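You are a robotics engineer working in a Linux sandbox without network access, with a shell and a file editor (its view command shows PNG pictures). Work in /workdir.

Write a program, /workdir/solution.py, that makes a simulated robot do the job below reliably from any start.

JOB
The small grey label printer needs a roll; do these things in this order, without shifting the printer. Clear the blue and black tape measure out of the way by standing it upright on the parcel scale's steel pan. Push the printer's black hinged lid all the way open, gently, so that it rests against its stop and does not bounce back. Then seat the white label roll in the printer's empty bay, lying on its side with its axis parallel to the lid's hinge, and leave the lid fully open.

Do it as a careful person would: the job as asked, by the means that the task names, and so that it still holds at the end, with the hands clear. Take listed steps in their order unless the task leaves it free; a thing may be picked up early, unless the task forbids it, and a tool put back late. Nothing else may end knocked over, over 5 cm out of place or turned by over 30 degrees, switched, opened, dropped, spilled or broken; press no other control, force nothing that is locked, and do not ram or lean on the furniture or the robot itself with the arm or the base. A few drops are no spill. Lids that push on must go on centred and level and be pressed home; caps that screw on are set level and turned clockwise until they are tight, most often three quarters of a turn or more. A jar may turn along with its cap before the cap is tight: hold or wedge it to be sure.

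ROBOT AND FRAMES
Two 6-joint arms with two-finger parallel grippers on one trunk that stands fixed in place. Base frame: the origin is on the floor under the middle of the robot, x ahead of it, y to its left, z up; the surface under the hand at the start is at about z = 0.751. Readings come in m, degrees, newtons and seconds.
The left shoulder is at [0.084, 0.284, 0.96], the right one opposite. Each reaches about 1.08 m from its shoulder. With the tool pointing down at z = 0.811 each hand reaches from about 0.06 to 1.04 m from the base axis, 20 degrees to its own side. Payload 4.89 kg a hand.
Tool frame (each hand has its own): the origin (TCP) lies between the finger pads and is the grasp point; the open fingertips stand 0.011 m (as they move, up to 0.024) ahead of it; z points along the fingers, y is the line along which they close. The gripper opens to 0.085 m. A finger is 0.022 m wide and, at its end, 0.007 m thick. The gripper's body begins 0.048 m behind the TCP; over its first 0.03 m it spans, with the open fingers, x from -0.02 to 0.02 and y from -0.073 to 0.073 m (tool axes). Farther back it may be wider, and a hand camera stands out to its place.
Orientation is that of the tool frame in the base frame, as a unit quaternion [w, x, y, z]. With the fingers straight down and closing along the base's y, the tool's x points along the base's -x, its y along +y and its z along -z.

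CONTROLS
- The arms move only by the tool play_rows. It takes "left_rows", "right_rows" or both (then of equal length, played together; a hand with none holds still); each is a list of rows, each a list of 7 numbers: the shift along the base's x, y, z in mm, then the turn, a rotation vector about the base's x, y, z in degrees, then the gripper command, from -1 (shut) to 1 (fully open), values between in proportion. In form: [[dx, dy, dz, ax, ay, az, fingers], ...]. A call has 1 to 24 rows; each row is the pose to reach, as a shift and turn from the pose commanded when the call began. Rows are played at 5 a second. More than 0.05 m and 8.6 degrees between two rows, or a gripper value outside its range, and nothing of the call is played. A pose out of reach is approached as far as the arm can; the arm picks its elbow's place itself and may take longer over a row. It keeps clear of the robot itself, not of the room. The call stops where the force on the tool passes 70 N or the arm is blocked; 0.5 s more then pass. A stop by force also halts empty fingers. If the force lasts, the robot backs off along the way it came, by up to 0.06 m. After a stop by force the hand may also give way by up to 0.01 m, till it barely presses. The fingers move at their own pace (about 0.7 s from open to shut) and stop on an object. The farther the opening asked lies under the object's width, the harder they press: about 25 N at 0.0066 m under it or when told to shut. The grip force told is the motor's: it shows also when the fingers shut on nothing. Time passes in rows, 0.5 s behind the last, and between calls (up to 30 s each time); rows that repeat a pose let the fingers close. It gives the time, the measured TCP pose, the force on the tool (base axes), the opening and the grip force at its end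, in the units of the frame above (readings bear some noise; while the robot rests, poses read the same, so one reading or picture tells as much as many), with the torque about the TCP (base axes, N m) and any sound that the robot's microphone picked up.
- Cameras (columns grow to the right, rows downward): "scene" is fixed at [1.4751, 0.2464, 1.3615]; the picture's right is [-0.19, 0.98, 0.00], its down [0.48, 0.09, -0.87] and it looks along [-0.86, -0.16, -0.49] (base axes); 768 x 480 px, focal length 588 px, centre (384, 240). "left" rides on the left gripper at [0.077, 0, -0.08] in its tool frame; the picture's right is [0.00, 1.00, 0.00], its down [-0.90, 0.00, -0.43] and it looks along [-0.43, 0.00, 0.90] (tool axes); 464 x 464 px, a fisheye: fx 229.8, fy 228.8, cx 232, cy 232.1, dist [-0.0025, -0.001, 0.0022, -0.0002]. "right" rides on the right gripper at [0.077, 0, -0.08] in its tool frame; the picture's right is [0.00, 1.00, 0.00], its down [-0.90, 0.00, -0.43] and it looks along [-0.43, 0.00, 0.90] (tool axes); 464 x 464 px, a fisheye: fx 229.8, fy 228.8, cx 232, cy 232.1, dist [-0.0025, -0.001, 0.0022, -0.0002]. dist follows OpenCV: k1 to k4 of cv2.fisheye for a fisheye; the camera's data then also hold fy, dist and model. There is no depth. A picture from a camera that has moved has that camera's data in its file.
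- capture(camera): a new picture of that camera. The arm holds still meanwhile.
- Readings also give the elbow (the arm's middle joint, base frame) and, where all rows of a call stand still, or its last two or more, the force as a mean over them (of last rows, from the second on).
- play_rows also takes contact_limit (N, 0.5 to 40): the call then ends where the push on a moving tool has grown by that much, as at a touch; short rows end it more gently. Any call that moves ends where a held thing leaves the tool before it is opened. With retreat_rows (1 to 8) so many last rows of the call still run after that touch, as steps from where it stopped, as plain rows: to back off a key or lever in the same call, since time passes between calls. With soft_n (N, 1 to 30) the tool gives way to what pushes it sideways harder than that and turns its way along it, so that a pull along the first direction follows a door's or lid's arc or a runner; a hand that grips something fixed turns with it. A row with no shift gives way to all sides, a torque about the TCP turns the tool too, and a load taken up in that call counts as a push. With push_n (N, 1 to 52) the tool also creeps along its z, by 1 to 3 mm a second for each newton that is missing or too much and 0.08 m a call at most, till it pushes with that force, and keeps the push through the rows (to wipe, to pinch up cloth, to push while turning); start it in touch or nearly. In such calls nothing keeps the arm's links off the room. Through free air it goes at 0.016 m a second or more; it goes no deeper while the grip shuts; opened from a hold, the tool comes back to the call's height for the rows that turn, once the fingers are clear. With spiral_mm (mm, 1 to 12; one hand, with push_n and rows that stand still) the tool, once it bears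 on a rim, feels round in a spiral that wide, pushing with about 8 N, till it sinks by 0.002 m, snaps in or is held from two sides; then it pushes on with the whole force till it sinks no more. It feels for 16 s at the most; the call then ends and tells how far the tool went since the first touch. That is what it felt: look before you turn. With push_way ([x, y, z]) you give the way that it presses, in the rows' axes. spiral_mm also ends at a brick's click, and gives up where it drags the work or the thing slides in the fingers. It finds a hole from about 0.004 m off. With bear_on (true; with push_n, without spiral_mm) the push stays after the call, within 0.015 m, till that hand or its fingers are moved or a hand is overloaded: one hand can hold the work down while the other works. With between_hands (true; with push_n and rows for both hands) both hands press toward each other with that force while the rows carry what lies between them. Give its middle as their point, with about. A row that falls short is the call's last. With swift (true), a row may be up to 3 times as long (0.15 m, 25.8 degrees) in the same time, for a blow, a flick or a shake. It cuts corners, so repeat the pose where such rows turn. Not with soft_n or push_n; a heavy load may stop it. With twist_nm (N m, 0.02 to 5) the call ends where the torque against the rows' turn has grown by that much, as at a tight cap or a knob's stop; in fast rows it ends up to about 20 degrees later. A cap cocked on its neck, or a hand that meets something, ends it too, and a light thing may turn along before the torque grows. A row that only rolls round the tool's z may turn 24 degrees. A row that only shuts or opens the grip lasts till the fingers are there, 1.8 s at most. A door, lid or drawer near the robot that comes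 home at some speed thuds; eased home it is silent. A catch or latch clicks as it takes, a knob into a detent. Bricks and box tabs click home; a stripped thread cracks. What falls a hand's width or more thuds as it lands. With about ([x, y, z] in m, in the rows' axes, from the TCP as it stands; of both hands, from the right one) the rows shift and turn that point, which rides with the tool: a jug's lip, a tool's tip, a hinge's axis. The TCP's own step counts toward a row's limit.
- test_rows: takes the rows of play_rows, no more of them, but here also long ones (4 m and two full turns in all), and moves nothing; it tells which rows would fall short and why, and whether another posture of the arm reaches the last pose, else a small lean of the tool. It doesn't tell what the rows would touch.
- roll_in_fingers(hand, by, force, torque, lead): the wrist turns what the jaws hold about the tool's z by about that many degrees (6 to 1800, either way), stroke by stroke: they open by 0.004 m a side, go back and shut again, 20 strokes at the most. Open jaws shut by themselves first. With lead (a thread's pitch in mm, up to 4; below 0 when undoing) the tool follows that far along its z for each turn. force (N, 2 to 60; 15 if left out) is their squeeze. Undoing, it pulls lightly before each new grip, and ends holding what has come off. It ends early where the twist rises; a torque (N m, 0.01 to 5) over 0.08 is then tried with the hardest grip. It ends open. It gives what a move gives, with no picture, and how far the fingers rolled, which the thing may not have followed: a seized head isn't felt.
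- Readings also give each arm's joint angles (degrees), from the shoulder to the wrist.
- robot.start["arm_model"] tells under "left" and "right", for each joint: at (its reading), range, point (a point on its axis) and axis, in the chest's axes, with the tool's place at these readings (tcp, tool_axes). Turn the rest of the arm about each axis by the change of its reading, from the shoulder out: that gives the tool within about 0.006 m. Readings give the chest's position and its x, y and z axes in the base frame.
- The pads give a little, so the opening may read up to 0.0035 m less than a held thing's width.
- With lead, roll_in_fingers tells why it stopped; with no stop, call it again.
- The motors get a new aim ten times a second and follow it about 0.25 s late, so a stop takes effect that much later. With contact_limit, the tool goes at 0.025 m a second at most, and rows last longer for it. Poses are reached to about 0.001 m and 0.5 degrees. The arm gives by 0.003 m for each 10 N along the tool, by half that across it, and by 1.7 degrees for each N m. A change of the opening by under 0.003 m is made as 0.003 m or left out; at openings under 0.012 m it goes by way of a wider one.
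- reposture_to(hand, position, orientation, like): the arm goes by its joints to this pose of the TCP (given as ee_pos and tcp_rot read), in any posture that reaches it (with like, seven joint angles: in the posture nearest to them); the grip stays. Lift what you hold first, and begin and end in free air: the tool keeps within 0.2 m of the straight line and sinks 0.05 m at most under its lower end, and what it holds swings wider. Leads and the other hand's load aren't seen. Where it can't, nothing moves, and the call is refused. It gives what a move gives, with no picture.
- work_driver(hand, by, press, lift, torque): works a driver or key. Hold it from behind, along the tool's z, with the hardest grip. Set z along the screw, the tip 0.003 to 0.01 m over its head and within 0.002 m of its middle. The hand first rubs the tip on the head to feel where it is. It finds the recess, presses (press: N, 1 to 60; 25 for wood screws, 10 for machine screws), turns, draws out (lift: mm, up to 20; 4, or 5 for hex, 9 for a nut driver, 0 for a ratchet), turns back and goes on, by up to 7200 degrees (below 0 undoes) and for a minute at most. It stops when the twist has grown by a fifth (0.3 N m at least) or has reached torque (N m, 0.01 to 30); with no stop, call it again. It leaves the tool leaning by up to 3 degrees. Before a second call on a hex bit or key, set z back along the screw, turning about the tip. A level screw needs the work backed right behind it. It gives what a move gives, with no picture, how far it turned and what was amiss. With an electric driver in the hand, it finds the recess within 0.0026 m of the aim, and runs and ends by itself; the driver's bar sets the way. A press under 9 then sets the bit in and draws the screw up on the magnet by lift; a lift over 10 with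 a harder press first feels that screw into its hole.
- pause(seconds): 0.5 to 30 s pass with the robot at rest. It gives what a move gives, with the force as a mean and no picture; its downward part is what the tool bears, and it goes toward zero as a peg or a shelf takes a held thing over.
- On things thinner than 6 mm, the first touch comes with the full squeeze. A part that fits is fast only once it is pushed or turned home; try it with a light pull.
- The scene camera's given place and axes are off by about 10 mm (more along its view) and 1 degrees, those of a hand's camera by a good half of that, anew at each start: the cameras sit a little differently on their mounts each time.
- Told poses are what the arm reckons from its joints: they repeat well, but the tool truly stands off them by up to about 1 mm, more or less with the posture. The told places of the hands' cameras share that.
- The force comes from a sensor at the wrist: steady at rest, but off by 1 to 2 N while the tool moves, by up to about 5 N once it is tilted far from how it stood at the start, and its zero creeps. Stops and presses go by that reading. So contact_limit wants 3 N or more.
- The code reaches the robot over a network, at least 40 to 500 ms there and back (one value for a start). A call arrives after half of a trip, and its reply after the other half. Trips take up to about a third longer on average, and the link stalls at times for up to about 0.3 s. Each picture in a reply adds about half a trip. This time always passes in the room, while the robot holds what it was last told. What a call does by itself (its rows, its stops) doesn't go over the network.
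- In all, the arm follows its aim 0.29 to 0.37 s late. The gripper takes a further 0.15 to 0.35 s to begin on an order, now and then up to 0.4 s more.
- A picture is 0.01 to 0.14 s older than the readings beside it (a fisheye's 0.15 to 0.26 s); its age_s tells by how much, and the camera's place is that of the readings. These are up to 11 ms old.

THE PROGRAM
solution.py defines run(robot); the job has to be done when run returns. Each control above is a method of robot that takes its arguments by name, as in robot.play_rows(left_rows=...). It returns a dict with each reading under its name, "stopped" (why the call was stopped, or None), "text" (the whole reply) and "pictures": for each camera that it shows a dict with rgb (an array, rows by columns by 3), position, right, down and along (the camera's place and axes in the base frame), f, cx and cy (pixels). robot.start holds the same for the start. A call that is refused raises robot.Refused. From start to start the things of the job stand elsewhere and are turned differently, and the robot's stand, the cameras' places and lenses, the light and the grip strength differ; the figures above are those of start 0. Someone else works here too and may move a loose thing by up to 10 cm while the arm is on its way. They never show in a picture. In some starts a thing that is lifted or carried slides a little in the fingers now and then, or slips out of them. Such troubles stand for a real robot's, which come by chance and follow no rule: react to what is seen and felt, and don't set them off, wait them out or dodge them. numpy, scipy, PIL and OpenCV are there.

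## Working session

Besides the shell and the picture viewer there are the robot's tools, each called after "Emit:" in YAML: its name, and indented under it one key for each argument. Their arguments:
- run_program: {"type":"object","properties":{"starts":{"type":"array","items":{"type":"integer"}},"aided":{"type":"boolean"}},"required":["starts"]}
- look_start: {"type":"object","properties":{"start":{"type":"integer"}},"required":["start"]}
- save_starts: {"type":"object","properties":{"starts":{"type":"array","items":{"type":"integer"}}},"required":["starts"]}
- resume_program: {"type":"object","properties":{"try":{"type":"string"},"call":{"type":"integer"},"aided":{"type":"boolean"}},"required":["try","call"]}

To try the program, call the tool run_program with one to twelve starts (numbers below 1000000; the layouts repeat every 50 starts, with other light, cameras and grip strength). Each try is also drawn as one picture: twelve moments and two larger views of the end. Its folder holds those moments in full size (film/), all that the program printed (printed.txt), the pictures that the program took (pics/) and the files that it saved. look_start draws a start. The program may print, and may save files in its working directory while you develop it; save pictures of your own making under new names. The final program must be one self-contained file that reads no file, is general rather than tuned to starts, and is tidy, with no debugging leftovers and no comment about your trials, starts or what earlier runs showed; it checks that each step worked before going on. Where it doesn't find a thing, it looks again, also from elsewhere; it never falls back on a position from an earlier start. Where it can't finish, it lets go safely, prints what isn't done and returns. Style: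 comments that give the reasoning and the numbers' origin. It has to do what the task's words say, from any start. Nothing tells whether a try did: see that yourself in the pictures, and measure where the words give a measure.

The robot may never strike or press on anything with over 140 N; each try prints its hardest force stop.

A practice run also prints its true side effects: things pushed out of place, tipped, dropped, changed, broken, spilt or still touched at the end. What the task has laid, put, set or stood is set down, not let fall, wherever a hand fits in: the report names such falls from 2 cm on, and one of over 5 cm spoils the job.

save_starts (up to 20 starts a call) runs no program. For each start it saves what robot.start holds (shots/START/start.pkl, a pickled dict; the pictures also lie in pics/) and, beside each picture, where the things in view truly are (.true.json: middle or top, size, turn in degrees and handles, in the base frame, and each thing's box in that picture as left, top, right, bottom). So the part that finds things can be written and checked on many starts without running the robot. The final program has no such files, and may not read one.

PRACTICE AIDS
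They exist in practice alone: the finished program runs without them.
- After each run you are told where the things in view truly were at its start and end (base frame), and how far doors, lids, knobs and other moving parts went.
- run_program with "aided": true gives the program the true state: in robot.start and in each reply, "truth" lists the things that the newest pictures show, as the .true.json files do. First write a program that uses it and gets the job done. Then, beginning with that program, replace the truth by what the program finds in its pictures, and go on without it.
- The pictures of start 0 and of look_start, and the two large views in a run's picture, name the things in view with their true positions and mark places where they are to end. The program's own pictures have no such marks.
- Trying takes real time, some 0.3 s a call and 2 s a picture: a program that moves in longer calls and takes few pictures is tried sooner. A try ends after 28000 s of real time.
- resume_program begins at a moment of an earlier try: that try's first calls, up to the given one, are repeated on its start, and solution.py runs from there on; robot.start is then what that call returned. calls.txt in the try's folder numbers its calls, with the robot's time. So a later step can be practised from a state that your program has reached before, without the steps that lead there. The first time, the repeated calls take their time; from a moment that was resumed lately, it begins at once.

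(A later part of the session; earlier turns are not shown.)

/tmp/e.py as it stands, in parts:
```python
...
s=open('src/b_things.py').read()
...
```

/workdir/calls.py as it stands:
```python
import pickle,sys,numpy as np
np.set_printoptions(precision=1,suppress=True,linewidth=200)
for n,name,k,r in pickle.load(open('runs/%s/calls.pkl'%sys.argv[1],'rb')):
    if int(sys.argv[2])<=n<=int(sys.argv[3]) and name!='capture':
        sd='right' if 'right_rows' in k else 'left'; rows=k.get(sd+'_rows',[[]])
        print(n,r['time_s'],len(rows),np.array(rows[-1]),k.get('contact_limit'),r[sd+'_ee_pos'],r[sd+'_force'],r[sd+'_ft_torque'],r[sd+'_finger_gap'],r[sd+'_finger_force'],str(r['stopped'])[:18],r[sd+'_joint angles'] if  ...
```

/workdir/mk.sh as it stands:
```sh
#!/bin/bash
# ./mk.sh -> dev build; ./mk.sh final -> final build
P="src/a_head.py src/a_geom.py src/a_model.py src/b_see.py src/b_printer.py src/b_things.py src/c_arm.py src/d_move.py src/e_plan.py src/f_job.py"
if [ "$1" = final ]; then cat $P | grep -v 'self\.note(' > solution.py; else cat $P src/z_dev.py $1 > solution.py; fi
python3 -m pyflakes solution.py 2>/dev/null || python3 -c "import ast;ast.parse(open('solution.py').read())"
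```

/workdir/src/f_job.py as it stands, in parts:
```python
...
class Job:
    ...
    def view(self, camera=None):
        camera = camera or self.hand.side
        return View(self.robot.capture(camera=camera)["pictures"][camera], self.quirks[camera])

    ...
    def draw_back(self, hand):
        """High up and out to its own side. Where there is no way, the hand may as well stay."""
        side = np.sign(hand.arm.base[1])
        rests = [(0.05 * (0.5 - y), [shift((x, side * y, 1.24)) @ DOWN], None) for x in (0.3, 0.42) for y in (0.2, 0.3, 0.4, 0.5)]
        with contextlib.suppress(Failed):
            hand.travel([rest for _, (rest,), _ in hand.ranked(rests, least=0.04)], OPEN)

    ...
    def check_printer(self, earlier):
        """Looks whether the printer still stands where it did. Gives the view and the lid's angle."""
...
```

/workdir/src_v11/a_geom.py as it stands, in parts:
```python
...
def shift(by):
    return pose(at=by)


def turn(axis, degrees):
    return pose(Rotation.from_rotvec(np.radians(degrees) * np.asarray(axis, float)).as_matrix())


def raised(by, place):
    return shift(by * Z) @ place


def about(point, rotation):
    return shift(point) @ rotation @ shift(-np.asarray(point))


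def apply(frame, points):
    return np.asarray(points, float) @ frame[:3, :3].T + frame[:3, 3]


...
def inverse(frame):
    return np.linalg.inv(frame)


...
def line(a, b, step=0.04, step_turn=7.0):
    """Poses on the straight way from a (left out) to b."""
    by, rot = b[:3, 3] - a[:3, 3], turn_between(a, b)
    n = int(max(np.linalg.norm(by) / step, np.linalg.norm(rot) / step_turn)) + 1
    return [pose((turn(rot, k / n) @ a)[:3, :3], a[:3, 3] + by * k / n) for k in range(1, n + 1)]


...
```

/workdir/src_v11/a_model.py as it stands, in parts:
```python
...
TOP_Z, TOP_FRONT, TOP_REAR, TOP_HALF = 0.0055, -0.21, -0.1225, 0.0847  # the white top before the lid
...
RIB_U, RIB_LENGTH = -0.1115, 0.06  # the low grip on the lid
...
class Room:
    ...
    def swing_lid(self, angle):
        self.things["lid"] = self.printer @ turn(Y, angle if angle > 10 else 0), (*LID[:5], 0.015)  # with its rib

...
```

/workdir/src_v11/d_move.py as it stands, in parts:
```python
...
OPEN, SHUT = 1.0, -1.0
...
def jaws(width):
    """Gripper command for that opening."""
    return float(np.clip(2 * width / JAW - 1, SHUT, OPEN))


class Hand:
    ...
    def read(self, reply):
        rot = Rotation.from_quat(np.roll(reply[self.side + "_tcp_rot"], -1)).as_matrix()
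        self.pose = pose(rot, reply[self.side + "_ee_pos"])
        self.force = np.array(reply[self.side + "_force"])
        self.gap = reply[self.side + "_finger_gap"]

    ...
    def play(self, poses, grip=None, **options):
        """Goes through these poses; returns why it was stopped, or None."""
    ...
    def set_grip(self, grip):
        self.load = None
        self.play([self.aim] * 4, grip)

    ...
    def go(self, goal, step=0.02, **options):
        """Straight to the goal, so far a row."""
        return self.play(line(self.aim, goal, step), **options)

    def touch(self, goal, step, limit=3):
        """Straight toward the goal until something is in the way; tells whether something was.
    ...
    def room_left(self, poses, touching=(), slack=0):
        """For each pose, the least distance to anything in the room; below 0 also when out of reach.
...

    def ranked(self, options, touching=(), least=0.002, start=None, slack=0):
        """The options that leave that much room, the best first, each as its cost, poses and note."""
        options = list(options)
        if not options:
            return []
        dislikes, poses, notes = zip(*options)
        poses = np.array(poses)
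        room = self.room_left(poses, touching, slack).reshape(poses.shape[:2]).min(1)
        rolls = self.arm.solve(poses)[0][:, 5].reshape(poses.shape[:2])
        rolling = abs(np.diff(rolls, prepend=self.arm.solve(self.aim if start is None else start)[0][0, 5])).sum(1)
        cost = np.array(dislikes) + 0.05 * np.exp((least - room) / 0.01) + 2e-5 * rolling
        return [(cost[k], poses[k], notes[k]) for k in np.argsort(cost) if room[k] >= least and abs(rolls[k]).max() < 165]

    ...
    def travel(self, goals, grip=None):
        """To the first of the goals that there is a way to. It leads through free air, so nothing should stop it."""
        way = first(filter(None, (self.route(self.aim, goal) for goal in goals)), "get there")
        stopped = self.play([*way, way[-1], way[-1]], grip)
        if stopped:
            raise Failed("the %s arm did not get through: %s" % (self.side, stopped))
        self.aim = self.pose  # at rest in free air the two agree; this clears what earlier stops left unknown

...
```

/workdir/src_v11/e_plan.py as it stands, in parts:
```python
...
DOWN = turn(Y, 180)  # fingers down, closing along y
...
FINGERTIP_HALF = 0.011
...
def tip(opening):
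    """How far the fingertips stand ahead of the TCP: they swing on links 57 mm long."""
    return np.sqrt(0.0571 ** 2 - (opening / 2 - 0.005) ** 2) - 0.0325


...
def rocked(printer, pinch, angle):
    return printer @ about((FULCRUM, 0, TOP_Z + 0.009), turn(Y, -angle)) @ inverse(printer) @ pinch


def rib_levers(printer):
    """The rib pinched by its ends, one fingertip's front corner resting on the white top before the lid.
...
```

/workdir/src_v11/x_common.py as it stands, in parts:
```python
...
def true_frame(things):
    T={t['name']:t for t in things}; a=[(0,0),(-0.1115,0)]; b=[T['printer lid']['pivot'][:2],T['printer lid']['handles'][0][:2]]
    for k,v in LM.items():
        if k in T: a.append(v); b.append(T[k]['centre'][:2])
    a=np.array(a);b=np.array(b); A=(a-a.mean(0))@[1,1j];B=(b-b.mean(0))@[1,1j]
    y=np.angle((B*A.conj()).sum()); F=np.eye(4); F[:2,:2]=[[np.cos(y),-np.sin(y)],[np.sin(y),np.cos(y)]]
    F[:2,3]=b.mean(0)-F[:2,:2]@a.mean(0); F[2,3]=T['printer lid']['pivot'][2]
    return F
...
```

```bash
cd /workdir && python3 calls.py 060_start2005 47 58 | cut -c1-170; python3 calls.py 060_start2005 98 106 | cut -c1-170; echo; python3 calls.py 058_start304 47 51 | cut -c1-170; python3 - <<'EOF'
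import glob,pickle,re,collections
rows=[]
for f in sorted(glob.glob('runs/0[3-6]*/notes.txt')):
    t=open(f).read().split('\n'); tl=[l for l in t if ' touch lid' in l]; rk=[l for l in t if ' let go' in l]
    if not tl or not rk: continue
    try: C=pickle.load(open(f.replace('notes.txt','calls.pkl'),'rb'))
    except Exception: continue
    n=int(rk[0].split()[0][1:]); r=[c for c in C if c[0]==n-2][0][3]
    rows.append((f.split('/')[1].replace('_start',':'),round(float(tl[0].split()[-1])),len(tl),len(rk),round(max(r['left_finger_force'],r['right_finger_force']))))
print(len(rows)); print([r for r in rows if r[3]>1])
print(sorted(collections.Counter(r[1] for r in rows).items())); print(sorted(collections.Counter(r[4] for r in rows).items()))
EOF
```

```text
47 145.4 5 [ -0.3  -0.1 -20.7   0.1  -0.1   0.1   0.6] 4.0 [0.8639, 0.0726, 0.8982] [-1.1, -0.2, 0.2] [0.02, -0.17, 0.05] 0.07 0.0 None 
48 147.9 15 [  0.    0.  -14.   -0.    0.   -0.    0.6] 3.0 [0.8639, 0.0727, 0.8929] [-1.2, -0.8, 1.1] [0.08, -0.16, 0.07] 0.07 0.1 stopped in row 9 ( 
49 149.5 10 [-0.2  0.  -9.2  0.1 -0.1  0.1  0.6] 3.5 [0.8639, 0.0726, 0.8929] [-1.2, -0.1, 1.1] [0.04, -0.16, 0.06] 0.07 0.5 stopped in row 5 ( 
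50 150.5 1 [-0.2  0.1  2.6  0.1 -0.1  0.1  0.6] None [0.863, 0.0726, 0.8945] [-0.9, -0.5, -0.3] [0.07, -0.17, 0.02] 0.07 0.0 None 
51 152.4 4 [ 0.  0.  0.  0.  0.  0. -1.] None [0.8629, 0.0721, 0.8954] [0.0, -0.7, 2.6] [0.23, -0.14, -0.04] 0.0603 21.8 None 
52 155.0 9 [ -3.6   0.4   5.7  -1.6 -13.9  -0.   -1. ] None [0.8605, 0.0732, 0.8967] [-1.9, -0.2, -12.5] [0.15, -0.04, 0.12] 0.0603 21.7 None 
53 157.8 4 [0.  0.  0.  0.  0.  0.  0.7] None [0.8611, 0.0722, 0.8961] [-1.4, -0.7, 0.5] [0.08, -0.16, 0.08] 0.0741 0.0 None 
54 159.0 2 [ 3.6 -0.4 -5.7  1.6 13.9  0.   0.7] None [0.8637, 0.0721, 0.8959] [-0.9, -0.5, 0.4] [0.05, -0.13, 0.04] 0.0741 0.1 None 
55 161.1 4 [ 0.  0.  0.  0.  0.  0. -1.] None [0.8635, 0.0721, 0.8955] [0.0, -4.2, 0.4] [0.42, -0.16, 0.07] 0.0603 21.6 None 
56 163.9 10 [ -5.3   0.6   6.1  -2.3 -19.9  -0.   -1. ] None [0.8589, 0.072, 0.9021] [-2.0, -3.2, 0.1] [0.24, -0.25, 0.23] 0.0519 1.0 None 
57 165.8 4 [0.  0.  0.  0.  0.  0.  0.7] None [0.8583, 0.0732, 0.9012] [-1.1, -0.1, 1.0] [0.01, -0.07, 0.05] 0.0743 0.1 None 
58 167.0 2 [ 0.   0.  21.   0.   0.   0.   0.7] None [0.8582, 0.0732, 0.9223] [-1.0, -0.4, 0.3] [0.03, -0.13, 0.08] 0.0743 0.2 None 
98 247.3 9 [-0.7  0.5 -8.2  0.1  0.2  0.2  0.6] 8.5 [0.8689, 0.0744, 0.8922] [-1.1, 0.5, 3.0] [-0.07, -0.15, 0.01] 0.0704 0.6 stopped in row 8 ( 
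99 248.2 1 [-0.3  0.1  2.7  0.6  0.2 -0.2  0.6] None [0.8687, 0.0742, 0.8935] [-1.1, -0.1, 0.1] [-0.01, -0.17, 0.03] 0.0704 0.0 None 
100 250.6 4 [ 0.  0.  0.  0.  0.  0. -1.] None [0.8687, 0.0743, 0.8956] [-2.0, 1.0, 3.5] [-0.28, -0.18, 0.04] 0.0603 21.8 None 
101 253.1 9 [ -3.5   0.4   5.7  -1.5 -13.9  -0.   -1. ] None [0.8658, 0.0749, 0.8957] [-1.9, -0.1, -12.1] [0.08, 0.0, 0.1] 0.0603 21.0 None 
102 256.4 4 [0.  0.  0.  0.  0.  0.  0.7] None [0.8675, 0.0744, 0.8949] [-0.7, 0.5, 0.3] [-0.07, -0.1, -0.01] 0.0741 0.0 None 
103 257.8 3 [ 3.5 -0.4 -5.7  1.5 13.9  0.   0.7] None [0.868, 0.0743, 0.894] [-1.5, -0.4, -0.1] [0.06, -0.21, 0.05] 0.0741 0.0 None 
104 259.8 4 [ 0.  0.  0.  0.  0.  0. -1.] None [0.8684, 0.0742, 0.8955] [0.1, -3.4, 2.2] [0.33, -0.16, 0.14] 0.0603 21.8 None 
105 262.5 10 [ -5.1   0.6   6.1  -2.1 -19.9   0.   -1. ] None [0.8639, 0.0752, 0.896] [-1.6, -0.8, -11.9] [0.17, 0.12, 0.18] 0.0603 21.1 None 
106 264.9 4 [0.  0.  0.  0.  0.  0.  0.7] None [0.8643, 0.0747, 0.8965] [-0.8, -0.3, 0.7] [0.03, -0.06, 0.07] 0.0741 0.1 None 

47 150.2 7 [-0.5  0.2 -6.4  0.2  0.1 -0.   0.6] 3.5 [0.8844, 0.1689, 0.8963] [2.0, -0.1, 0.3] [0.03, 0.31, 0.02] 0.0699 0.1 stopped in row 5 ( 
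48 151.2 1 [-0.5  0.2  2.4  0.3  0.3 -0.1  0.6] None [0.8835, 0.1684, 0.8977] [2.4, 0.5, -1.1] [-0.02, 0.27, -0.02] 0.0699 0.0 None 
49 153.4 4 [ 0.  0.  0.  0.  0.  0. -1.] None [0.8829, 0.1698, 0.8993] [1.8, 2.4, 0.6] [0.05, 0.3, 0.16] 0.06 31.4 None 
50 156.0 9 [ -3.7  -0.3   5.6   1.2 -14.    0.   -1. ] None [0.8809, 0.1688, 0.9027] [7.3, 3.5, -2.3] [0.38, 0.43, 0.13] 0.06 30.9 None 
51 158.5 4 [0.  0.  0.  0.  0.  0.  0.7] None [0.8809, 0.1687, 0.9028] [3.0, 0.5, -0.8] [-0.01, 0.34, -0.04] 0.0743 0.0 None 
89
[('031:10', 18, 1, 2, 44), ('031:77', 24, 2, 3, 22), ('034:117', 12, 1, 2, 26), ('040:129', 15, 1, 2, 40), ('041:104', 27, 3, 4, 23), ('041:135', 12, 2, 4, 19), ('041:137', 18, 1, 2, 25), ('041:139', 4, 1, 2, 34), ('043:169', 4, 1, 2, 41), ('053:51', 12, 1, 2, 27), ('060:2005', 21, 3, 6, 22)]
[(4, 4), (8, 9), (12, 18), (15, 1), (18, 21), (21, 28), (24, 4), (27, 4)]
[(19, 1), (21, 1), (22, 4), (23, 4), (24, 1), (25, 9), (26, 2), (27, 1), (28, 1), (29, 2), (30, 7), (31, 4), (32, 2), (33, 6), (34, 12), (35, 5), (36, 1), (37, 3), (38, 3), (39, 3), (40, 2), (41, 3), (42, 6), (43, 4), (44, 2)]
```

```bash
cd /workdir && cat mkresume.py; cat src/x_common.py | head -45; ls runs/060_start2005/film; python3 - <<'EOF'
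import pickle
C=pickle.load(open('runs/060_start2005/calls.pkl','rb'))
for c in C:
    if c[0] in (52,): print([t for t in c[3]['truth'] if t['name']=='printer lid'])
EOF
```

```text
import pickle,sys,os,numpy as np,dev
run,call,body=sys.argv[1],int(sys.argv[2]),sys.argv[3]
L=[l for l in pickle.load(open('runs/%s/log.pkl'%run,'rb')) if l['n']<=call][-1]
st=dev.start(int(run.split('start')[1])%50)
D=dict(L=L,arm_model=st['arm_model'])
open('/tmp/res.py','w').write('''
D=pickle.loads(%r)
def run(robot):
    robot.start.setdefault('arm_model',D['arm_model']); L=D['L']
    spy=Spy(robot); spy.T={**L['truth'],**spy.T}; spy.F=L['F']; spy.p0=np.array(L['truth']['printer lid']['pivot']); spy.c0=np.array(L['truth']['print button']['centre'])
    job=spy.job=Job(spy); room=job.room
    job.hand=job.hands[L['camera']=='right']; q=job.quirks[L['camera']]; q.mount=L['mount']; q.white=L['white']
    room.printer,room.bench,room.pan,room.things=L['printer'],L['bench'],L['pan'],L['things']
    try: body(job,job.hand,room,spy)
    finally: pickle.dump(spy.log,open('log.pkl','wb')); pickle.dump(spy.calls,open('calls.pkl','wb'))
'''%pickle.dumps(D)+open(body).read())
os.system('./mk.sh /tmp/res.py')

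np.set_printoptions(precision=4,suppress=True,linewidth=200)
FIX=[('post',(-0.395,-0.36,0.224,0.252,-0.12,1.5)),('post',(-0.433,-0.395,0.209,0.267,0.232,0.32)),('carton',(0.06,0.30,-0.635,-0.165,-0.118,0.133)),
 ('carton',(-0.34,0.03,-1.15,-0.56,-0.115,0.235)),('boxes',(-0.45,-0.36,-1.1,-0.484,-0.118,0.11)),('printer',(-0.215,0.005,-0.085,0.085,-0.115,0.014)),('socket',(-0.175,-0.065,0.215,0.31,-0.115,0.02)),('bench',(-0.78,0.42,-2,0.33,-0.2,-0.115))]
class Room:
    extra=[]
    def obstacles(self): return [(n,self.F,b) for n,b in FIX+self.extra]
LM={'tape measure':(-0.060,0),'bench lamp switch':(-0.4355,0.238),'print button':(-0.175,0.045),'printer switch':(-0.175,-0.045),'short carton flap':(-0.155,-0.596),'cleaning rag':(-0.56,0.121),'printer lid':(-0.0615,0)}
def true_frame(things):
    T={t['name']:t for t in things}; a=[(0,0),(-0.1115,0)]; b=[T['printer lid']['pivot'][:2],T['printer lid']['handles'][0][:2]]
    for k,v in LM.items():
        if k in T: a.append(v); b.append(T[k]['centre'][:2])
    a=np.array(a);b=np.array(b); A=(a-a.mean(0))@[1,1j];B=(b-b.mean(0))@[1,1j]
    y=np.angle((B*A.conj()).sum()); F=np.eye(4); F[:2,:2]=[[np.cos(y),-np.sin(y)],[np.sin(y),np.cos(y)]]
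    F[:2,3]=b.mean(0)-F[:2,:2]@a.mean(0); F[2,3]=T['printer lid']['pivot'][2]
    return F
DOWN=turn(Y,180)
CAM=pose(np.array([[0,1,0],[-0.902,0,-0.4317],[-0.4317,0,0.902]]).T,(0.077,0,-0.08))
def setup(robot,F=None):
    room=Room(); tr=robot.start.get('truth'); 
    room.F=true_frame(tr['things'] if isinstance(tr,dict) else tr) if F is None else F
    L,R=Hand(robot,'left',room),Hand(robot,'right',room); L.other=R;R.other=L
    return room,L,R
def rep(h,tag=''):
    P=inverse(h.room.F)@h.pose
    print(tag,'t',h.reply['time_s'],'stop',h.reply['stopped'],'pos',P[:3,3],'err',(h.pose-h.aim)[:3,3],turn_between(h.aim,h.pose).round(2),'F',h.force@h.room.F[:3,:3],'T',h.torque,'gap',h.gap,h.reply[h.side+'_finger_force'])
def lid(robot,cam='scene'):
    r=robot.capture(camera=cam); tr=r['truth']; tr=tr['things'] if isinstance(tr,dict) else tr
    print('    ',[(t['name'],t.get('now'),t.get('pivot',t.get('centre')),t.get('yaw')) for t in tr if t['name'] in('printer lid','tape measure','label roll')])
def tip(w): return 0.011+np.sqrt(0.0571**2-(w/2-0.005)**2)-0.0435
def go(h,G,step=0.02,touch=('printer','tape'),**k):
    w=line(h.aim,G,step); m=h.room_left(w,touch).min()
    assert m>-0.004,m
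    return h.play(w,**k)
def ang(r):
    tr=r['truth']; tr=tr['things'] if isinstance(tr,dict) else tr
    return [t['now'] for t in tr if t['name']=='printer lid']
def extra(r): return [l for l in r['text'].split('\n') if not l.startswith(('left','right','chest','time'))]
F39=np.array([[0.99979, 0.02052, 0.0, 0.94901], [-0.02052, 0.99979, 0.0, 0.2415], [0.0, 0.0, 1.0, 0.862], [0.0, 0.0, 0.0, 1.0]])
def thing(r,n):
    t=[t for t in r['truth'] if t['name']==n]; return t[0] if t else {}
F22=np.array([[0.995823, -0.091302, 0.0, 0.935847], [0.091302, 0.995823, 0.0, 0.321365], [0.0, 0.0, 1.0, 0.869], [0.0, 0.0, 0.0, 1.0]])
00_0s.png
01_21s.png
02_45s.png
03_75s.png
04_107s.png
05_148s.png
06_176s.png
07_226s.png
08_272s.png
09_322s.png
10_403s.png
11_449s.png
[{'name': 'printer lid', 'centre': [0.922, 0.068, 0.869], 'handles': [[0.873, 0.074, 0.882]], 'moves': 'turns', 'axis': [0.12, 0.99, -0.01], 'pivot': [0.984, 0.06, 0.869], 'now': 0.1, 'shut_open': [0.0, 100.0]}]
```

```bash
cd /workdir && cat > src/y2.py <<'EOF'
def st(tag,job):
    h=job.hand; s=job.robot; t=s.T['printer lid']; r=s.calls[-1][3]; F=job.room.printer; P=inverse(F)@h.pose
    c=[apply(P,(x,y,tip(h.gap))) for x in (0.011,-0.011) for y in (-0.03,0.03)]; c=sorted(sorted(c,key=lambda p:p[0])[:2],key=lambda p:p[1])
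    say(tag,'lid',t['now'],'piv',((t['pivot']-s.p0)*1000).round(0),'ax',t['axis'][2],'corners',(1000*np.array(c)).round(1).tolist(),'F',(h.force@F[:3,:3]).round(1),'T',(np.array(r[h.side+'_ft_torque'])@F[:3,:3]).round(2),h.gap,r[h.side+'_finger_force'])
def body(job,hand,room,spy):
    R=hand.ranked(rib_levers(room.printer), ("printer", "lid"), least=0)
    say([(round(c,4),round(np.degrees(np.arccos(-p[1][2,2]))),round(hand.room_left(p,('printer','lid')).min(),4)) for c,p,_ in R[:8]])
    _, (above, pinch, *_), _ = R[0]
    hand.travel([above], jaws(0.07))
    hand.touch(raised(0.004, pinch), 0.005, 4)
    hand.touch(raised(-0.01, pinch), 0.001, 3); st('touch',job)
    error = (hand.pose - pinch)[2, 3] - (tip(RIB_LENGTH) - tip(hand.gap)) * pinch[2, 2]
    pinch = raised(error, pinch)
    hand.go(pinch); st('at',job); hand.set_grip(SHUT); st('shut',job); job.view()
    for a in range(2,22,2):
        hand.play([rocked(room.printer,pinch,a)]); st('a%d'%a,job)
    job.view()
EOF
python3 mkresume.py 060_start2005 45 src/y2.py
```

```text
(no output)
```

Emit:
resume_program:
  try: "060_start2005"
  call: 45
  aided: true

```text
start 2005: the program ran to its end; ended at 162 s after 18 calls; force stops 0; side effects: printer is still touched; printer lid is still touched; printer lid was not taken as far as it goes; picture: runs/061_start2005/film.png
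truly, at the start (base frame, m): tape measure middle [0.923, 0.067, 0.906], turned -97.0 degrees; scale platter top [0.804, -0.329, 0.81], turned -100.0 degrees; printer lid middle [0.921, 0.067, 0.867], turned to -0.0 degrees (shut 0.0, open 100.0); label roll middle [0.341, -0.079, 0.789], turned -104.0 degrees; bench lamp switch middle [0.579, 0.347, 1.142], turned to 8.0 degrees (shut -8.0, open 8.0); daylight lamp box middle [0.516, -0.429, 0.862], turned -97.0 degrees; tare button middle [0.632, -0.362, 0.797], slid to -0.0 (shut 0.0, open 0.003); print button middle [0.814, 0.125, 0.876], slid to -0.0 (shut 0.0, open 0.003); short carton flap middle [0.759, -0.514, 1.046], turned to 120.0 degrees (shut 0.0, open 120.0); cleaning rag middle [0.441, 0.246, 0.75], its own corners [[0.308, 0.308, 0.749], [0.309, 0.305, 0.751], [0.568, 0.309, 0.751], [0.569, 0.311, 0.75]], 52% lying open; printer switch middle [0.804, 0.036, 0.876], turned to -8.0 degrees (shut -8.0, open 8.0); scale switch middle [0.621, -0.426, 0.797], turned to 8.0 degrees (shut -8.0, open 8.0)
truly, at the end (base frame, m): tape measure middle [0.759, -0.268, 0.843], turned 142.0 degrees; scale platter top [0.804, -0.329, 0.81], turned -100.0 degrees; printer lid middle [0.921, 0.068, 0.868], turned to 0.1 degrees (shut 0.0, open 100.0); label roll middle [0.341, -0.079, 0.789], turned -104.0 degrees; printer switch middle [0.804, 0.037, 0.877], turned to -8.0 degrees (shut -8.0, open 8.0); print button middle [0.814, 0.126, 0.876], slid to -0.0 (shut 0.0, open 0.003); label printer middle [0.84, 0.077, 0.813], turned -97.0 degrees; label printer plug middle [0.892, 0.31, 0.822], turned -7.0 degrees; long carton flap middle [0.581, -0.759, 1.051], turned to 120.0 degrees (shut 0.0, open 120.0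); short carton flap middle [0.759, -0.514, 1.046], turned to 120.0 degrees (shut 0.0, open 120.0); daylight lamp box middle [0.499, -0.563, 0.862], turned -92.0 degrees; daylight lamp box middle [0.516, -0.429, 0.862], turned -97.0 degrees; parcel scale middle [0.775, -0.323, 0.781], turned -100.0 degrees; daylight lamp box middle [0.486, -0.697, 0.862], turned -101.0 degrees
truly, parts that move: printer lid turns from 0 (shut) to 100 (open) degrees: -0 at the start, -0 to 0.1 on the way, 0.1 at the end; bench lamp switch turns from -8 (shut) to 8 (open) degrees: 8 at the start, 8 to 8 on the way, 8 at the end; tare button slides from 0 (shut) to 3 (open) mm: -0 at the start, -0 to -0 on the way, -0 at the end; print button slides from 0 (shut) to 3 (open) mm: -0 at the start, -0 to -0 on the way, -0 at the end; short carton flap turns from 0 (shut) to 120 (open) degrees: 120 at the start, 120 to 120 on the way, 120 at the end; printer switch turns from -8 (shut) to 8 (open) degrees: -8 at the start, -8 to -8 on the way, -8 at the end; scale switch turns from -8 (shut) to 8 (open) degrees: 8 at the start, 8 to 8 on the way, 8 at the end; long carton flap turns from 0 (shut) to 120 (open) degrees: 120 at the start, 120 to 120 on the way, 120 at the end
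```

```bash
cd /workdir && cat runs/061*/notes.txt | sed 's/np.float64//g'; ls runs/061*/pics
```

```text
[((0.0303), 21, (0.0133)), ((0.0339), 21, (0.0133)), ((0.0342), 24, (0.0199)), ((0.0351), 18, (0.0056)), ((0.0378), 24, (0.0199)), ((0.0387), 18, (0.0056)), ((0.0442), 27, (0.0205)), ((0.045), 15, (0.0021))]
touch lid -0.0 piv [0. 0. 0.] ax 0.0 corners [[-119.0, -32.4, 6.9], [-129.2, 26.7, 7.6]] F [-0.7  0.3  1.1] T [-0.   -0.15  0.06] 0.07 0.0
at lid -0.0 piv [0. 0. 0.] ax 0.0 corners [[-120.4, -30.5, 8.5], [-130.6, 28.6, 9.8]] F [-0.8 -1.  -0.1] T [ 0.14 -0.14  0.06] 0.07 0.1
shut lid -0.0 piv [0. 0. 0.] ax 0.0 corners [[-119.2, -32.0, 6.7], [-129.7, 27.1, 7.7]] F [ 0.3 -4.9  1.7] T [ 0.13 -0.26 -0.04] 0.0603 21.5
a2 lid -0.0 piv [0. 0. 0.] ax 0.0 corners [[-119.1, -32.0, 6.6], [-129.4, 27.1, 7.2]] F [ 0.4 -3.6  0.7] T [-0.01 -0.09 -0.26] 0.0603 21.2
a4 lid -0.0 piv [0. 0. 0.] ax 0.0 corners [[-119.2, -32.0, 6.7], [-129.5, 27.1, 7.0]] F [ 0.6 -3.7  1.1] T [-0.05 -0.03 -0.21] 0.0603 21.3
a6 lid 0.1 piv [0. 0. 0.] ax 0.0 corners [[-119.0, -31.9, 6.7], [-129.4, 27.2, 6.8]] F [ 2.6 -4.2 -1.7] T [-0.03 -0.03 -0.14] 0.0603 21.1
a8 lid 0.1 piv [0. 0. 0.] ax 0.0 corners [[-118.6, -31.7, 6.9], [-129.1, 27.4, 6.8]] F [ 2.4 -5.4 -2.1] T [-0.02 -0.07  0.14] 0.0603 21.6
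a10 lid 0.1 piv [0. 0. 0.] ax 0.0 corners [[-118.5, -31.5, 7.1], [-129.0, 27.5, 7.0]] F [-1.1 -5.6  1.6] T [0.43 0.16 0.18] 0.0603 21.4
a12 lid 0.1 piv [0. 0. 0.] ax 0.0 corners [[-118.2, -31.6, 7.3], [-128.9, 27.5, 7.0]] F [ 0.9 -5.9 -0.3] T [0.41 0.08 0.22] 0.0603 21.9
a14 lid 0.1 piv [0. 1. 0.] ax -0.01 corners [[-118.0, -30.7, 7.8], [-128.9, 28.3, 7.2]] F [ 0.7 -4.9 -0.1] T [0.41 0.13 0.2 ] 0.0603 22.1
a16 lid 0.1 piv [0. 1. 0.] ax -0.01 corners [[-118.3, -30.6, 8.1], [-128.9, 28.5, 7.1]] F [-0.5 -5.   0.3] T [0.43 0.1  0.34] 0.0603 21.6
a18 lid 0.1 piv [0. 1. 1.] ax -0.01 corners [[-118.1, -30.2, 8.9], [-128.7, 28.8, 7.4]] F [ 1.3 -5.   1.1] T [0.63 0.14 0.22] 0.0603 21.3
a20 lid 0.1 piv [0. 0. 0.] ax -0.01 corners [[-117.9, -31.2, 8.9], [-128.5, 27.8, 7.0]] F [-0.1 -4.4 -2.1] T [0.34 0.13 0.14] 0.0603 21.8
062_left.json
062_left.png
070_left.json
070_left.png
082_left.json
082_left.png
```

```bash
cd /workdir && cat > src/y_lib.py <<'EOF'
def trial(job,yaw,tilt,lean,ful=-0.129,piv=0.009,pull=0.001,angle=14,step=4.1,side=1,dyaw=0,pre=0):
    hand,room,s=job.hand,job.room,job.robot
    job.check_printer([]); room.swing_lid(0); P=room.printer; opts=[]
    attitude = turn(X, side * lean) @ turn(Z, side * yaw) @ turn(Y, -tilt) @ DOWN
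    corner = apply(attitude, (FINGERTIP_HALF, side * 0.032, tip(RIB_LENGTH) + 0.001)); u = ful - corner[0]
    for flip in (0, 180):
        pinch = P @ shift((u, side * (u - RIB_U) * np.tan(np.radians(yaw)), TOP_Z - corner[2])) @ attitude @ turn(Z, flip)
        opts.append((0,[raised(0.025,pinch),pinch],None))
    R=hand.ranked(opts,('printer','lid'),least=-0.003); tag='yaw%g tilt%g lean%g ful%g piv%g pull%g pre%g ang%g step%g dyaw%g'%(yaw,tilt,lean,ful*1e3,piv*1e3,pull*1e3,pre*1e3,angle,step,dyaw)
    if not R: say(tag,'no reach'); return
    above,pinch=R[0][1]; p0=np.array(s.T['printer lid']['pivot'])
    hand.travel([above], jaws(0.07)); hand.touch(raised(0.004, pinch), 0.005, 4); hand.touch(raised(-0.01, pinch), 0.001, 3)
    error = (hand.pose - pinch)[2, 3] - (tip(RIB_LENGTH) - tip(hand.gap)) * pinch[2, 2]; pinch = raised(error, pinch)
    hand.go(pinch); hand.set_grip(SHUT); l0=s.T['printer lid']['now']; g0=hand.gap
    far=raised(pull,P@about((RIB_U,0,0),turn(Z,side*dyaw))@about((ful,0,TOP_Z+piv),turn(Y,-angle))@inverse(P)@pinch); b=raised(pre,pinch)
    hand.play([b]*2*(pre!=0)+line(b,far,step_turn=step)+[far]*2,**({'swift':True} if step>8.5 else {})); r=s.calls[-1][3]; l1=s.T['printer lid']['now']
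    out=[tag,'| lid',l0,l1,'OK' if l1>1 else '--','F',(hand.force@P[:3,:3]).round(1),'T',(np.array(r[hand.side+'_ft_torque'])@P[:3,:3]).round(2),g0,hand.gap]
    hand.set_grip(jaws(0.074)); hand.go(raised(0.03,far)); say(*out,'moved',((s.T['printer lid']['pivot']-p0)*1000).round())
    if s.T['printer lid']['now']>1:
        a=raised(0.03,shift(P[:3,0]*0.018)@pinch); hand.go(a,grip=SHUT); hand.set_grip(SHUT); hand.touch(raised(-0.035,a),0.002,25); hand.go(a); hand.set_grip(OPEN)
EOF
cat src/y_lib.py > src/y2.py; cat >> src/y2.py <<'EOF'
def body(job,hand,room,spy):
    trial(job,0,18,0,ful=-0.127)
    trial(job,0,18,0,ful=-0.127,piv=0.004)
    trial(job,4,18,0,ful=-0.127)
    trial(job,8,18,0,ful=-0.127)
    trial(job,8,18,0,ful=-0.127,pre=0.002,pull=0.002)
    trial(job,8,18,0,ful=-0.127,step=15)
    trial(job,10,21,1)
EOF
python3 mkresume.py 060_start2005 45 src/y2.py
```

```text
(no output)
```

Emit:
resume_program:
  try: "060_start2005"
  call: 45
  aided: true

```text
start 2005: the program ran to its end; ended at 265 s after 68 calls; force stops 0; side effects: printer lid was not taken as far as it goes; picture: runs/062_start2005/film.png
truly, at the start (base frame, m): tape measure middle [0.923, 0.067, 0.906], turned -97.0 degrees; scale platter top [0.804, -0.329, 0.81], turned -100.0 degrees; printer lid middle [0.921, 0.067, 0.867], turned to -0.0 degrees (shut 0.0, open 100.0); label roll middle [0.341, -0.079, 0.789], turned -104.0 degrees; bench lamp switch middle [0.579, 0.347, 1.142], turned to 8.0 degrees (shut -8.0, open 8.0); daylight lamp box middle [0.516, -0.429, 0.862], turned -97.0 degrees; tare button middle [0.632, -0.362, 0.797], slid to -0.0 (shut 0.0, open 0.003); print button middle [0.814, 0.125, 0.876], slid to -0.0 (shut 0.0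, open 0.003); short carton flap middle [0.759, -0.514, 1.046], turned to 120.0 degrees (shut 0.0, open 120.0); cleaning rag middle [0.441, 0.246, 0.75], its own corners [[0.308, 0.308, 0.749], [0.309, 0.305, 0.751], [0.568, 0.309, 0.751], [0.569, 0.311, 0.75]], 52% lying open; printer switch middle [0.804, 0.036, 0.876], turned to -8.0 degrees (shut -8.0, open 8.0); scale switch middle [0.621, -0.426, 0.797], turned to 8.0 degrees (shut -8.0, open 8.0)
truly, at the end (base frame, m): tape measure middle [0.759, -0.268, 0.843], turned 142.0 degrees; scale platter top [0.804, -0.329, 0.81], turned -100.0 degrees; printer lid middle [0.923, 0.066, 0.867], turned to -0.0 degrees (shut 0.0, open 100.0); label roll middle [0.341, -0.079, 0.789], turned -104.0 degrees; printer switch middle [0.805, 0.035, 0.876], turned to -8.0 degrees (shut -8.0, open 8.0); print button middle [0.816, 0.124, 0.876], slid to -0.0 (shut 0.0, open 0.003); label printer middle [0.841, 0.076, 0.812], turned -97.0 degrees; label printer cord middle [0.899, 0.219, 0.759]; label printer plug middle [0.892, 0.31, 0.822], turned -7.0 degrees; long carton flap middle [0.581, -0.759, 1.051], turned to 120.0 degrees (shut 0.0, open 120.0); short carton flap middle [0.759, -0.514, 1.046], turned to 120.0 degrees (shut 0.0, open 120.0); daylight lamp box middle [0.499, -0.563, 0.862], turned -92.0 degrees; daylight lamp box middle [0.516, -0.429, 0.862], turned -97.0 degrees; parcel scale middle [0.775, -0.323, 0.781], turned -100.0 degrees; daylight lamp box middle [0.486, -0.697, 0.862], turned -101.0 degrees; bench lamp switch middle [0.579, 0.347, 1.142], turned to 8.0 degrees (shut -8.0, open 8.0)
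truly, parts that move: printer lid turns from 0 (shut) to 100 (open) degrees: -0 at the start, -0 to 0.4 on the way, -0 at the end; bench lamp switch turns from -8 (shut) to 8 (open) degrees: 8 at the start, 8 to 8 on the way, 8 at the end; tare button slides from 0 (shut) to 3 (open) mm: -0 at the start, -0 to -0 on the way, -0 at the end; print button slides from 0 (shut) to 3 (open) mm: -0 at the start, -0 to -0 on the way, -0 at the end; short carton flap turns from 0 (shut) to 120 (open) degrees: 120 at the start, 120 to 120 on the way, 120 at the end; printer switch turns from -8 (shut) to 8 (open) degrees: -8 at the start, -8 to -8 on the way, -8 at the end; scale switch turns from -8 (shut) to 8 (open) degrees: 8 at the start, 8 to 8 on the way, 8 at the end; long carton flap turns from 0 (shut) to 120 (open) degrees: 120 at the start, 120 to 120 on the way, 120 at the end
```

```bash
cd /workdir && grep -v check runs/062*/notes.txt | cut -c1-200
```

```text
   #9 ['the left forearm leant on something, up to 29 N', 'stops so far: 1', 'stopped in row 5 (left hand): the arm was blocked']
   #10 ['stops so far: 1']
   #11 ['the left forearm leant on something, up to 54 N', 'hardest press of base, trunk or arm so far: 48 N', 'stops so far: 2', 'stopped in row 2 (left hand): the arm was blocked (forearm on somethi
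yaw0 tilt18 lean0 ful-127 piv9 pull1 pre0 ang14 step4.1 dyaw0 | lid -0.0 0.4 -- F [-1.7 -1.6  2.2] T [-0.14  0.1  -0.05] 0.0601 0.0601 moved [ 0. -1.  0.]
   #12 ['hardest press of base, trunk or arm so far: 48 N', 'stops so far: 2']
yaw0 tilt18 lean0 ful-127 piv4 pull1 pre0 ang14 step4.1 dyaw0 no reach
   #14 ['hardest press of base, trunk or arm so far: 48 N', 'stops so far: 2']
   #16 ['hardest press of base, trunk or arm so far: 48 N', 'stops so far: 2']
   #17 ['hardest press of base, trunk or arm so far: 48 N', 'stops so far: 2']
   #20 ['hardest press of base, trunk or arm so far: 48 N', 'stops so far: 2']
   #21 ['hardest press of base, trunk or arm so far: 48 N', 'stops so far: 2']
   #22 ['hardest press of base, trunk or arm so far: 48 N', 'stops so far: 2']
   #23 ['hardest press of base, trunk or arm so far: 48 N', 'stops so far: 2']
   #24 ['the left forearm leant on something, up to 37 N', 'hardest press of base, trunk or arm so far: 48 N', 'stops so far: 2']
yaw4 tilt18 lean0 ful-127 piv9 pull1 pre0 ang14 step4.1 dyaw0 | lid 0.0 0.2 -- F [ 0.5 -3.6 -2.3] T [0.55 0.21 0.14] 0.0603 0.0603 moved [0. 1. 0.]
   #25 ['the left forearm leant on something, up to 15 N', 'hardest press of base, trunk or arm so far: 48 N', 'stops so far: 2']
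   #27 ['hardest press of base, trunk or arm so far: 48 N', 'stops so far: 2']
   #28 ['hardest press of base, trunk or arm so far: 48 N', 'stops so far: 2']
   #31 ['hardest press of base, trunk or arm so far: 48 N', 'stops so far: 2']
   #32 ['hardest press of base, trunk or arm so far: 48 N', 'stops so far: 2']
   #33 ['hardest press of base, trunk or arm so far: 48 N', 'stops so far: 2']
   #34 ['hardest press of base, trunk or arm so far: 48 N', 'stops so far: 2']
   #35 ['hardest press of base, trunk or arm so far: 48 N', 'stops so far: 2']
yaw8 tilt18 lean0 ful-127 piv9 pull1 pre0 ang14 step4.1 dyaw0 | lid -0.0 0.1 -- F [-4.6 -3.9 -0.1] T [0.53 0.1  0.31] 0.0603 0.0603 moved [ 0. -1.  0.]
   #36 ['hardest press of base, trunk or arm so far: 48 N', 'stops so far: 2']
   #38 ['hardest press of base, trunk or arm so far: 48 N', 'stops so far: 2']
   #39 ['hardest press of base, trunk or arm so far: 48 N', 'stops so far: 2']
   #42 ['hardest press of base, trunk or arm so far: 48 N', 'stops so far: 2']
   #43 ['hardest press of base, trunk or arm so far: 48 N', 'stops so far: 2']
   #44 ['hardest press of base, trunk or arm so far: 48 N', 'stops so far: 2']
   #45 ['hardest press of base, trunk or arm so far: 48 N', 'stops so far: 2']
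   #46 ['hardest press of base, trunk or arm so far: 48 N', 'stops so far: 2']
yaw8 tilt18 lean0 ful-127 piv9 pull2 pre2 ang14 step4.1 dyaw0 | lid 0.0 0.1 -- F [ 0.2 -2.1 -6.4] T [0.37 0.01 0.08] 0.0603 0.0603 moved [1. 0. 0.]
   #47 ['hardest press of base, trunk or arm so far: 48 N', 'stops so far: 2']
   #49 ['hardest press of base, trunk or arm so far: 48 N', 'stops so far: 2']
   #50 ['hardest press of base, trunk or arm so far: 48 N', 'stops so far: 2']
   #53 ['hardest press of base, trunk or arm so far: 48 N', 'stops so far: 2']
   #54 ['hardest press of base, trunk or arm so far: 48 N', 'stops so far: 2']
   #55 ['hardest press of base, trunk or arm so far: 48 N', 'stops so far: 2']
   #56 ['hardest press of base, trunk or arm so far: 48 N', 'stops so far: 2']
   #57 ['hardest press of base, trunk or arm so far: 48 N', 'stops so far: 2']
yaw8 tilt18 lean0 ful-127 piv9 pull1 pre0 ang14 step15 dyaw0 | lid -0.0 0.1 -- F [-0.8 -3.3 -0.8] T [0.51 0.11 0.14] 0.0603 0.0603 moved [0. 0. 0.]
   #58 ['hardest press of base, trunk or arm so far: 48 N', 'stops so far: 2']
   #60 ['hardest press of base, trunk or arm so far: 48 N', 'stops so far: 2']
   #61 ['hardest press of base, trunk or arm so far: 48 N', 'stops so far: 2']
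   #64 ['hardest press of base, trunk or arm so far: 48 N', 'stops so far: 2']
   #65 ['hardest press of base, trunk or arm so far: 48 N', 'stops so far: 2']
   #66 ['hardest press of base, trunk or arm so far: 48 N', 'stops so far: 2']
   #67 ['hardest press of base, trunk or arm so far: 48 N', 'stops so far: 2']
   #68 ['hardest press of base, trunk or arm so far: 48 N', 'stops so far: 2']
yaw10 tilt21 lean1 ful-129 piv9 pull1 pre0 ang14 step4.1 dyaw0 | lid -0.0 0.1 -- F [ 0.6 -4.1 -2. ] T [0.35 0.09 0.17] 0.0603 0.0603 moved [0. 0. 0.]
```

View /workdir/runs/061_start2005/pics/070_left.png

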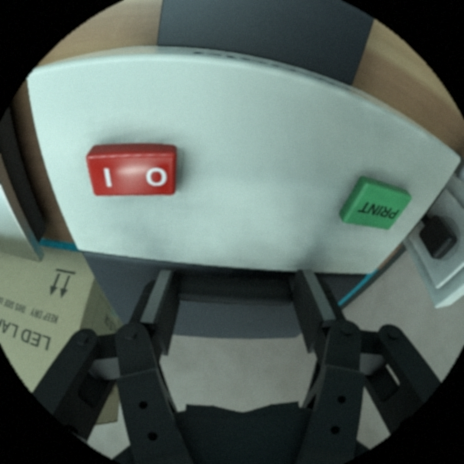

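```bash
cd /workdir && python3 - <<'EOF'
s=open('src/y_lib.py').read()
s=s.replace("opts.append((0,[raised(0.025,pinch),pinch],None))","opts.append((0,[raised(0.025,pinch),pinch,raised(0.01,rocked(P,pinch,angle))],None))").replace("least=-0.003","least=0.002").replace("above,pinch=R[0][1]","above,pinch,_=R[0][1]")
s=s.replace("    job.check_printer([]); room.swing_lid(0); P=room.printer; opts=[]","    D=true_frame(s.T,False); job.D0=getattr(job,'D0',D); job.P0=getattr(job,'P0',room.printer); room.printer=shift((D-job.D0)[:3,3])@job.P0; room.swing_lid(0); P=room.printer; opts=[]")
open('src/y_lib.py','w').write(s)
EOF
cat src/y_lib.py > src/y2.py; cat >> src/y2.py <<'EOF'
def body(job,hand,room,spy):
    job.draw_back(hand); job.hand=hand.other
    for k in [dict(yaw=0,tilt=18),dict(yaw=0,tilt=8),dict(yaw=0,tilt=27),dict(yaw=0,tilt=18,ful=-0.126),dict(yaw=4,tilt=18),dict(yaw=8,tilt=8),dict(yaw=8,tilt=12),dict(yaw=8,tilt=18)]: trial(job,lean=0,**k)
EOF
python3 mkresume.py 060_start2005 45 src/y2.py
```

```text
(no output)
```

Emit:
resume_program:
  try: "060_start2005"
  call: 45
  aided: true

```text
start 2005: the program ran to its end; ended at 256 s after 56 calls; force stops 0; side effects: printer lid was not taken as far as it goes; picture: runs/063_start2005/film.png
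truly, at the start (base frame, m): tape measure middle [0.923, 0.067, 0.906], turned -97.0 degrees; scale platter top [0.804, -0.329, 0.81], turned -100.0 degrees; printer lid middle [0.921, 0.067, 0.867], turned to -0.0 degrees (shut 0.0, open 100.0); label roll middle [0.341, -0.079, 0.789], turned -104.0 degrees; bench lamp switch middle [0.579, 0.347, 1.142], turned to 8.0 degrees (shut -8.0, open 8.0); daylight lamp box middle [0.516, -0.429, 0.862], turned -97.0 degrees; tare button middle [0.632, -0.362, 0.797], slid to -0.0 (shut 0.0, open 0.003); print button middle [0.814, 0.125, 0.876], slid to -0.0 (shut 0.0, open 0.003); short carton flap middle [0.759, -0.514, 1.046], turned to 120.0 degrees (shut 0.0, open 120.0); cleaning rag middle [0.441, 0.246, 0.75], its own corners [[0.308, 0.308, 0.749], [0.309, 0.305, 0.751], [0.568, 0.309, 0.751], [0.569, 0.311, 0.75]], 52% lying open; printer switch middle [0.804, 0.036, 0.876], turned to -8.0 degrees (shut -8.0, open 8.0); scale switch middle [0.621, -0.426, 0.797], turned to 8.0 degrees (shut -8.0, open 8.0)
truly, at the end (base frame, m): tape measure middle [0.759, -0.268, 0.843], turned 142.0 degrees; printer lid middle [0.922, 0.066, 0.867], turned to -0.0 degrees (shut 0.0, open 100.0); label roll middle [0.341, -0.079, 0.789], turned -104.0 degrees; printer switch middle [0.804, 0.035, 0.876], turned to -8.0 degrees (shut -8.0, open 8.0); print button middle [0.815, 0.124, 0.876], slid to -0.0 (shut 0.0, open 0.003); label printer middle [0.841, 0.076, 0.812], turned -97.0 degrees; label printer cord middle [0.899, 0.219, 0.759]; bench lamp switch middle [0.579, 0.347, 1.142], turned to 8.0 degrees (shut -8.0, open 8.0); label printer plug middle [0.892, 0.31, 0.822], turned -7.0 degrees; parcel scale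 middle [0.775, -0.323, 0.781], turned -100.0 degrees
truly, parts that move: printer lid turns from 0 (shut) to 100 (open) degrees: -0 at the start, -0 to 0.7 on the way, -0 at the end; bench lamp switch turns from -8 (shut) to 8 (open) degrees: 8 at the start, 8 to 8 on the way, 8 at the end; tare button slides from 0 (shut) to 3 (open) mm: -0 at the start, -0 to -0 on the way, -0 at the end; print button slides from 0 (shut) to 3 (open) mm: -0 at the start, -0 to -0 on the way, -0 at the end; short carton flap turns from 0 (shut) to 120 (open) degrees: 120 at the start, 120 to 120 on the way, 120 at the end; printer switch turns from -8 (shut) to 8 (open) degrees: -8 at the start, -8 to -8 on the way, -8 at the end; scale switch turns from -8 (shut) to 8 (open) degrees: 8 at the start, 8 to 8 on the way, 8 at the end; long carton flap turns from 0 (shut) to 120 (open) degrees: 120 at the start, 120 to 120 on the way, 120 at the end
```

```bash
cd /workdir && grep -v "check\|\['hardest" runs/063*/notes.txt | cut -c1-200
```

```text
yaw0 tilt18 lean0 ful-129 piv9 pull1 pre0 ang14 step4.1 dyaw0 | lid 0.0 0.7 -- F [ 2.   0.5 -2.7] T [-0.04  0.05 -0.07] 0.0601 0.0601 moved [0. 0. 0.]
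yaw0 tilt8 lean0 ful-129 piv9 pull1 pre0 ang14 step4.1 dyaw0 no reach
yaw0 tilt27 lean0 ful-129 piv9 pull1 pre0 ang14 step4.1 dyaw0 | lid -0.0 0.1 -- F [ 0.9  0.1 -1.9] T [-0.07 -0.17  0.  ] 0.0601 0.0601 moved [ 0. -1.  0.]
yaw0 tilt18 lean0 ful-126 piv9 pull1 pre0 ang14 step4.1 dyaw0 | lid -0.0 0.1 -- F [-0.3  0.6 -1.1] T [-0.11 -0.   -0.08] 0.0601 0.0601 moved [0. 0. 0.]
yaw4 tilt18 lean0 ful-129 piv9 pull1 pre0 ang14 step4.1 dyaw0 | lid 0.0 0.5 -- F [-4.2 -2.2 -1.4] T [ 0.45 -0.02  0.02] 0.0603 0.0603 moved [0. 0. 0.]
yaw8 tilt8 lean0 ful-129 piv9 pull1 pre0 ang14 step4.1 dyaw0 no reach
yaw8 tilt12 lean0 ful-129 piv9 pull1 pre0 ang14 step4.1 dyaw0 | lid -0.0 0.1 -- F [-3.2 -2.  -4.5] T [0.48 0.14 0.21] 0.0603 0.0603 moved [ 0. -1.  0.]
yaw8 tilt18 lean0 ful-129 piv9 pull1 pre0 ang14 step4.1 dyaw0 | lid 0.0 0.1 -- F [-2.  -2.  -3.9] T [0.44 0.04 0.04] 0.0603 0.0603 moved [0. 0. 0.]
```

```bash
cd /workdir && cat src/y_lib.py > src/y2.py; cat >> src/y2.py <<'EOF'
def body(job,hand,room,spy):
    job.draw_back(hand); job.hand=hand.other
    for k in [dict(yaw=0,tilt=18,ful=-0.131),dict(yaw=0,tilt=18,ful=-0.133),dict(yaw=0,tilt=18,angle=20),dict(yaw=0,tilt=18,piv=0.004),dict(yaw=0,tilt=12),dict(yaw=0,tilt=12,ful=-0.132,angle=20),
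       dict(yaw=8,tilt=12,ful=-0.132,angle=20),dict(yaw=8,tilt=18,ful=-0.132,angle=20),dict(yaw=4,tilt=18,ful=-0.131,angle=20),dict(yaw=0,tilt=24,angle=20)]: trial(job,lean=0,**k)
EOF
python3 mkresume.py 060_start2005 45 src/y2.py
```

```text
(no output)
```

Emit:
resume_program:
  try: "060_start2005"
  call: 45
  aided: true

```text
start 2005: the program ran to its end; ended at 352 s after 101 calls; force stops 0; side effects: printer lid was not taken as far as it goes; picture: runs/064_start2005/film.png
truly, at the start (base frame, m): tape measure middle [0.923, 0.067, 0.906], turned -97.0 degrees; scale platter top [0.804, -0.329, 0.81], turned -100.0 degrees; printer lid middle [0.921, 0.067, 0.867], turned to -0.0 degrees (shut 0.0, open 100.0); label roll middle [0.341, -0.079, 0.789], turned -104.0 degrees; bench lamp switch middle [0.579, 0.347, 1.142], turned to 8.0 degrees (shut -8.0, open 8.0); daylight lamp box middle [0.516, -0.429, 0.862], turned -97.0 degrees; tare button middle [0.632, -0.362, 0.797], slid to -0.0 (shut 0.0, open 0.003); print button middle [0.814, 0.125, 0.876], slid to -0.0 (shut 0.0, open 0.003); short carton flap middle [0.759, -0.514, 1.046], turned to 120.0 degrees (shut 0.0, open 120.0); cleaning rag middle [0.441, 0.246, 0.75], its own corners [[0.308, 0.308, 0.749], [0.309, 0.305, 0.751], [0.568, 0.309, 0.751], [0.569, 0.311, 0.75]], 52% lying open; printer switch middle [0.804, 0.036, 0.876], turned to -8.0 degrees (shut -8.0, open 8.0); scale switch middle [0.621, -0.426, 0.797], turned to 8.0 degrees (shut -8.0, open 8.0)
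truly, at the end (base frame, m): tape measure middle [0.759, -0.268, 0.843], turned 142.0 degrees; printer lid middle [0.93, 0.067, 0.867], turned to -0.0 degrees (shut 0.0, open 100.0); label roll middle [0.341, -0.079, 0.789], turned -104.0 degrees; print button middle [0.82, 0.121, 0.876], slid to -0.0 (shut 0.0, open 0.003); printer switch middle [0.813, 0.031, 0.876], turned to -8.0 degrees (shut -8.0, open 8.0); label printer middle [0.848, 0.074, 0.812], turned -95.0 degrees; label printer cord middle [0.901, 0.22, 0.759]; bench lamp switch middle [0.579, 0.347, 1.142], turned to 8.0 degrees (shut -8.0, open 8.0); label printer plug middle [0.892, 0.31, 0.822], turned -7.0 degrees; parcel scale middle [0.775, -0.323, 0.781], turned -100.0 degrees
truly, parts that move: printer lid turns from 0 (shut) to 100 (open) degrees: -0 at the start, -0 to 2.6 on the way, -0 at the end; bench lamp switch turns from -8 (shut) to 8 (open) degrees: 8 at the start, 8 to 8 on the way, 8 at the end; tare button slides from 0 (shut) to 3 (open) mm: -0 at the start, -0 to -0 on the way, -0 at the end; print button slides from 0 (shut) to 3 (open) mm: -0 at the start, -0 to -0 on the way, -0 at the end; short carton flap turns from 0 (shut) to 120 (open) degrees: 120 at the start, 120 to 120 on the way, 120 at the end; printer switch turns from -8 (shut) to 8 (open) degrees: -8 at the start, -8 to -8 on the way, -8 at the end; scale switch turns from -8 (shut) to 8 (open) degrees: 8 at the start, 8 to 8 on the way, 8 at the end; long carton flap turns from 0 (shut) to 120 (open) degrees: 120 at the start, 120 to 120 on the way, 120 at the end
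```

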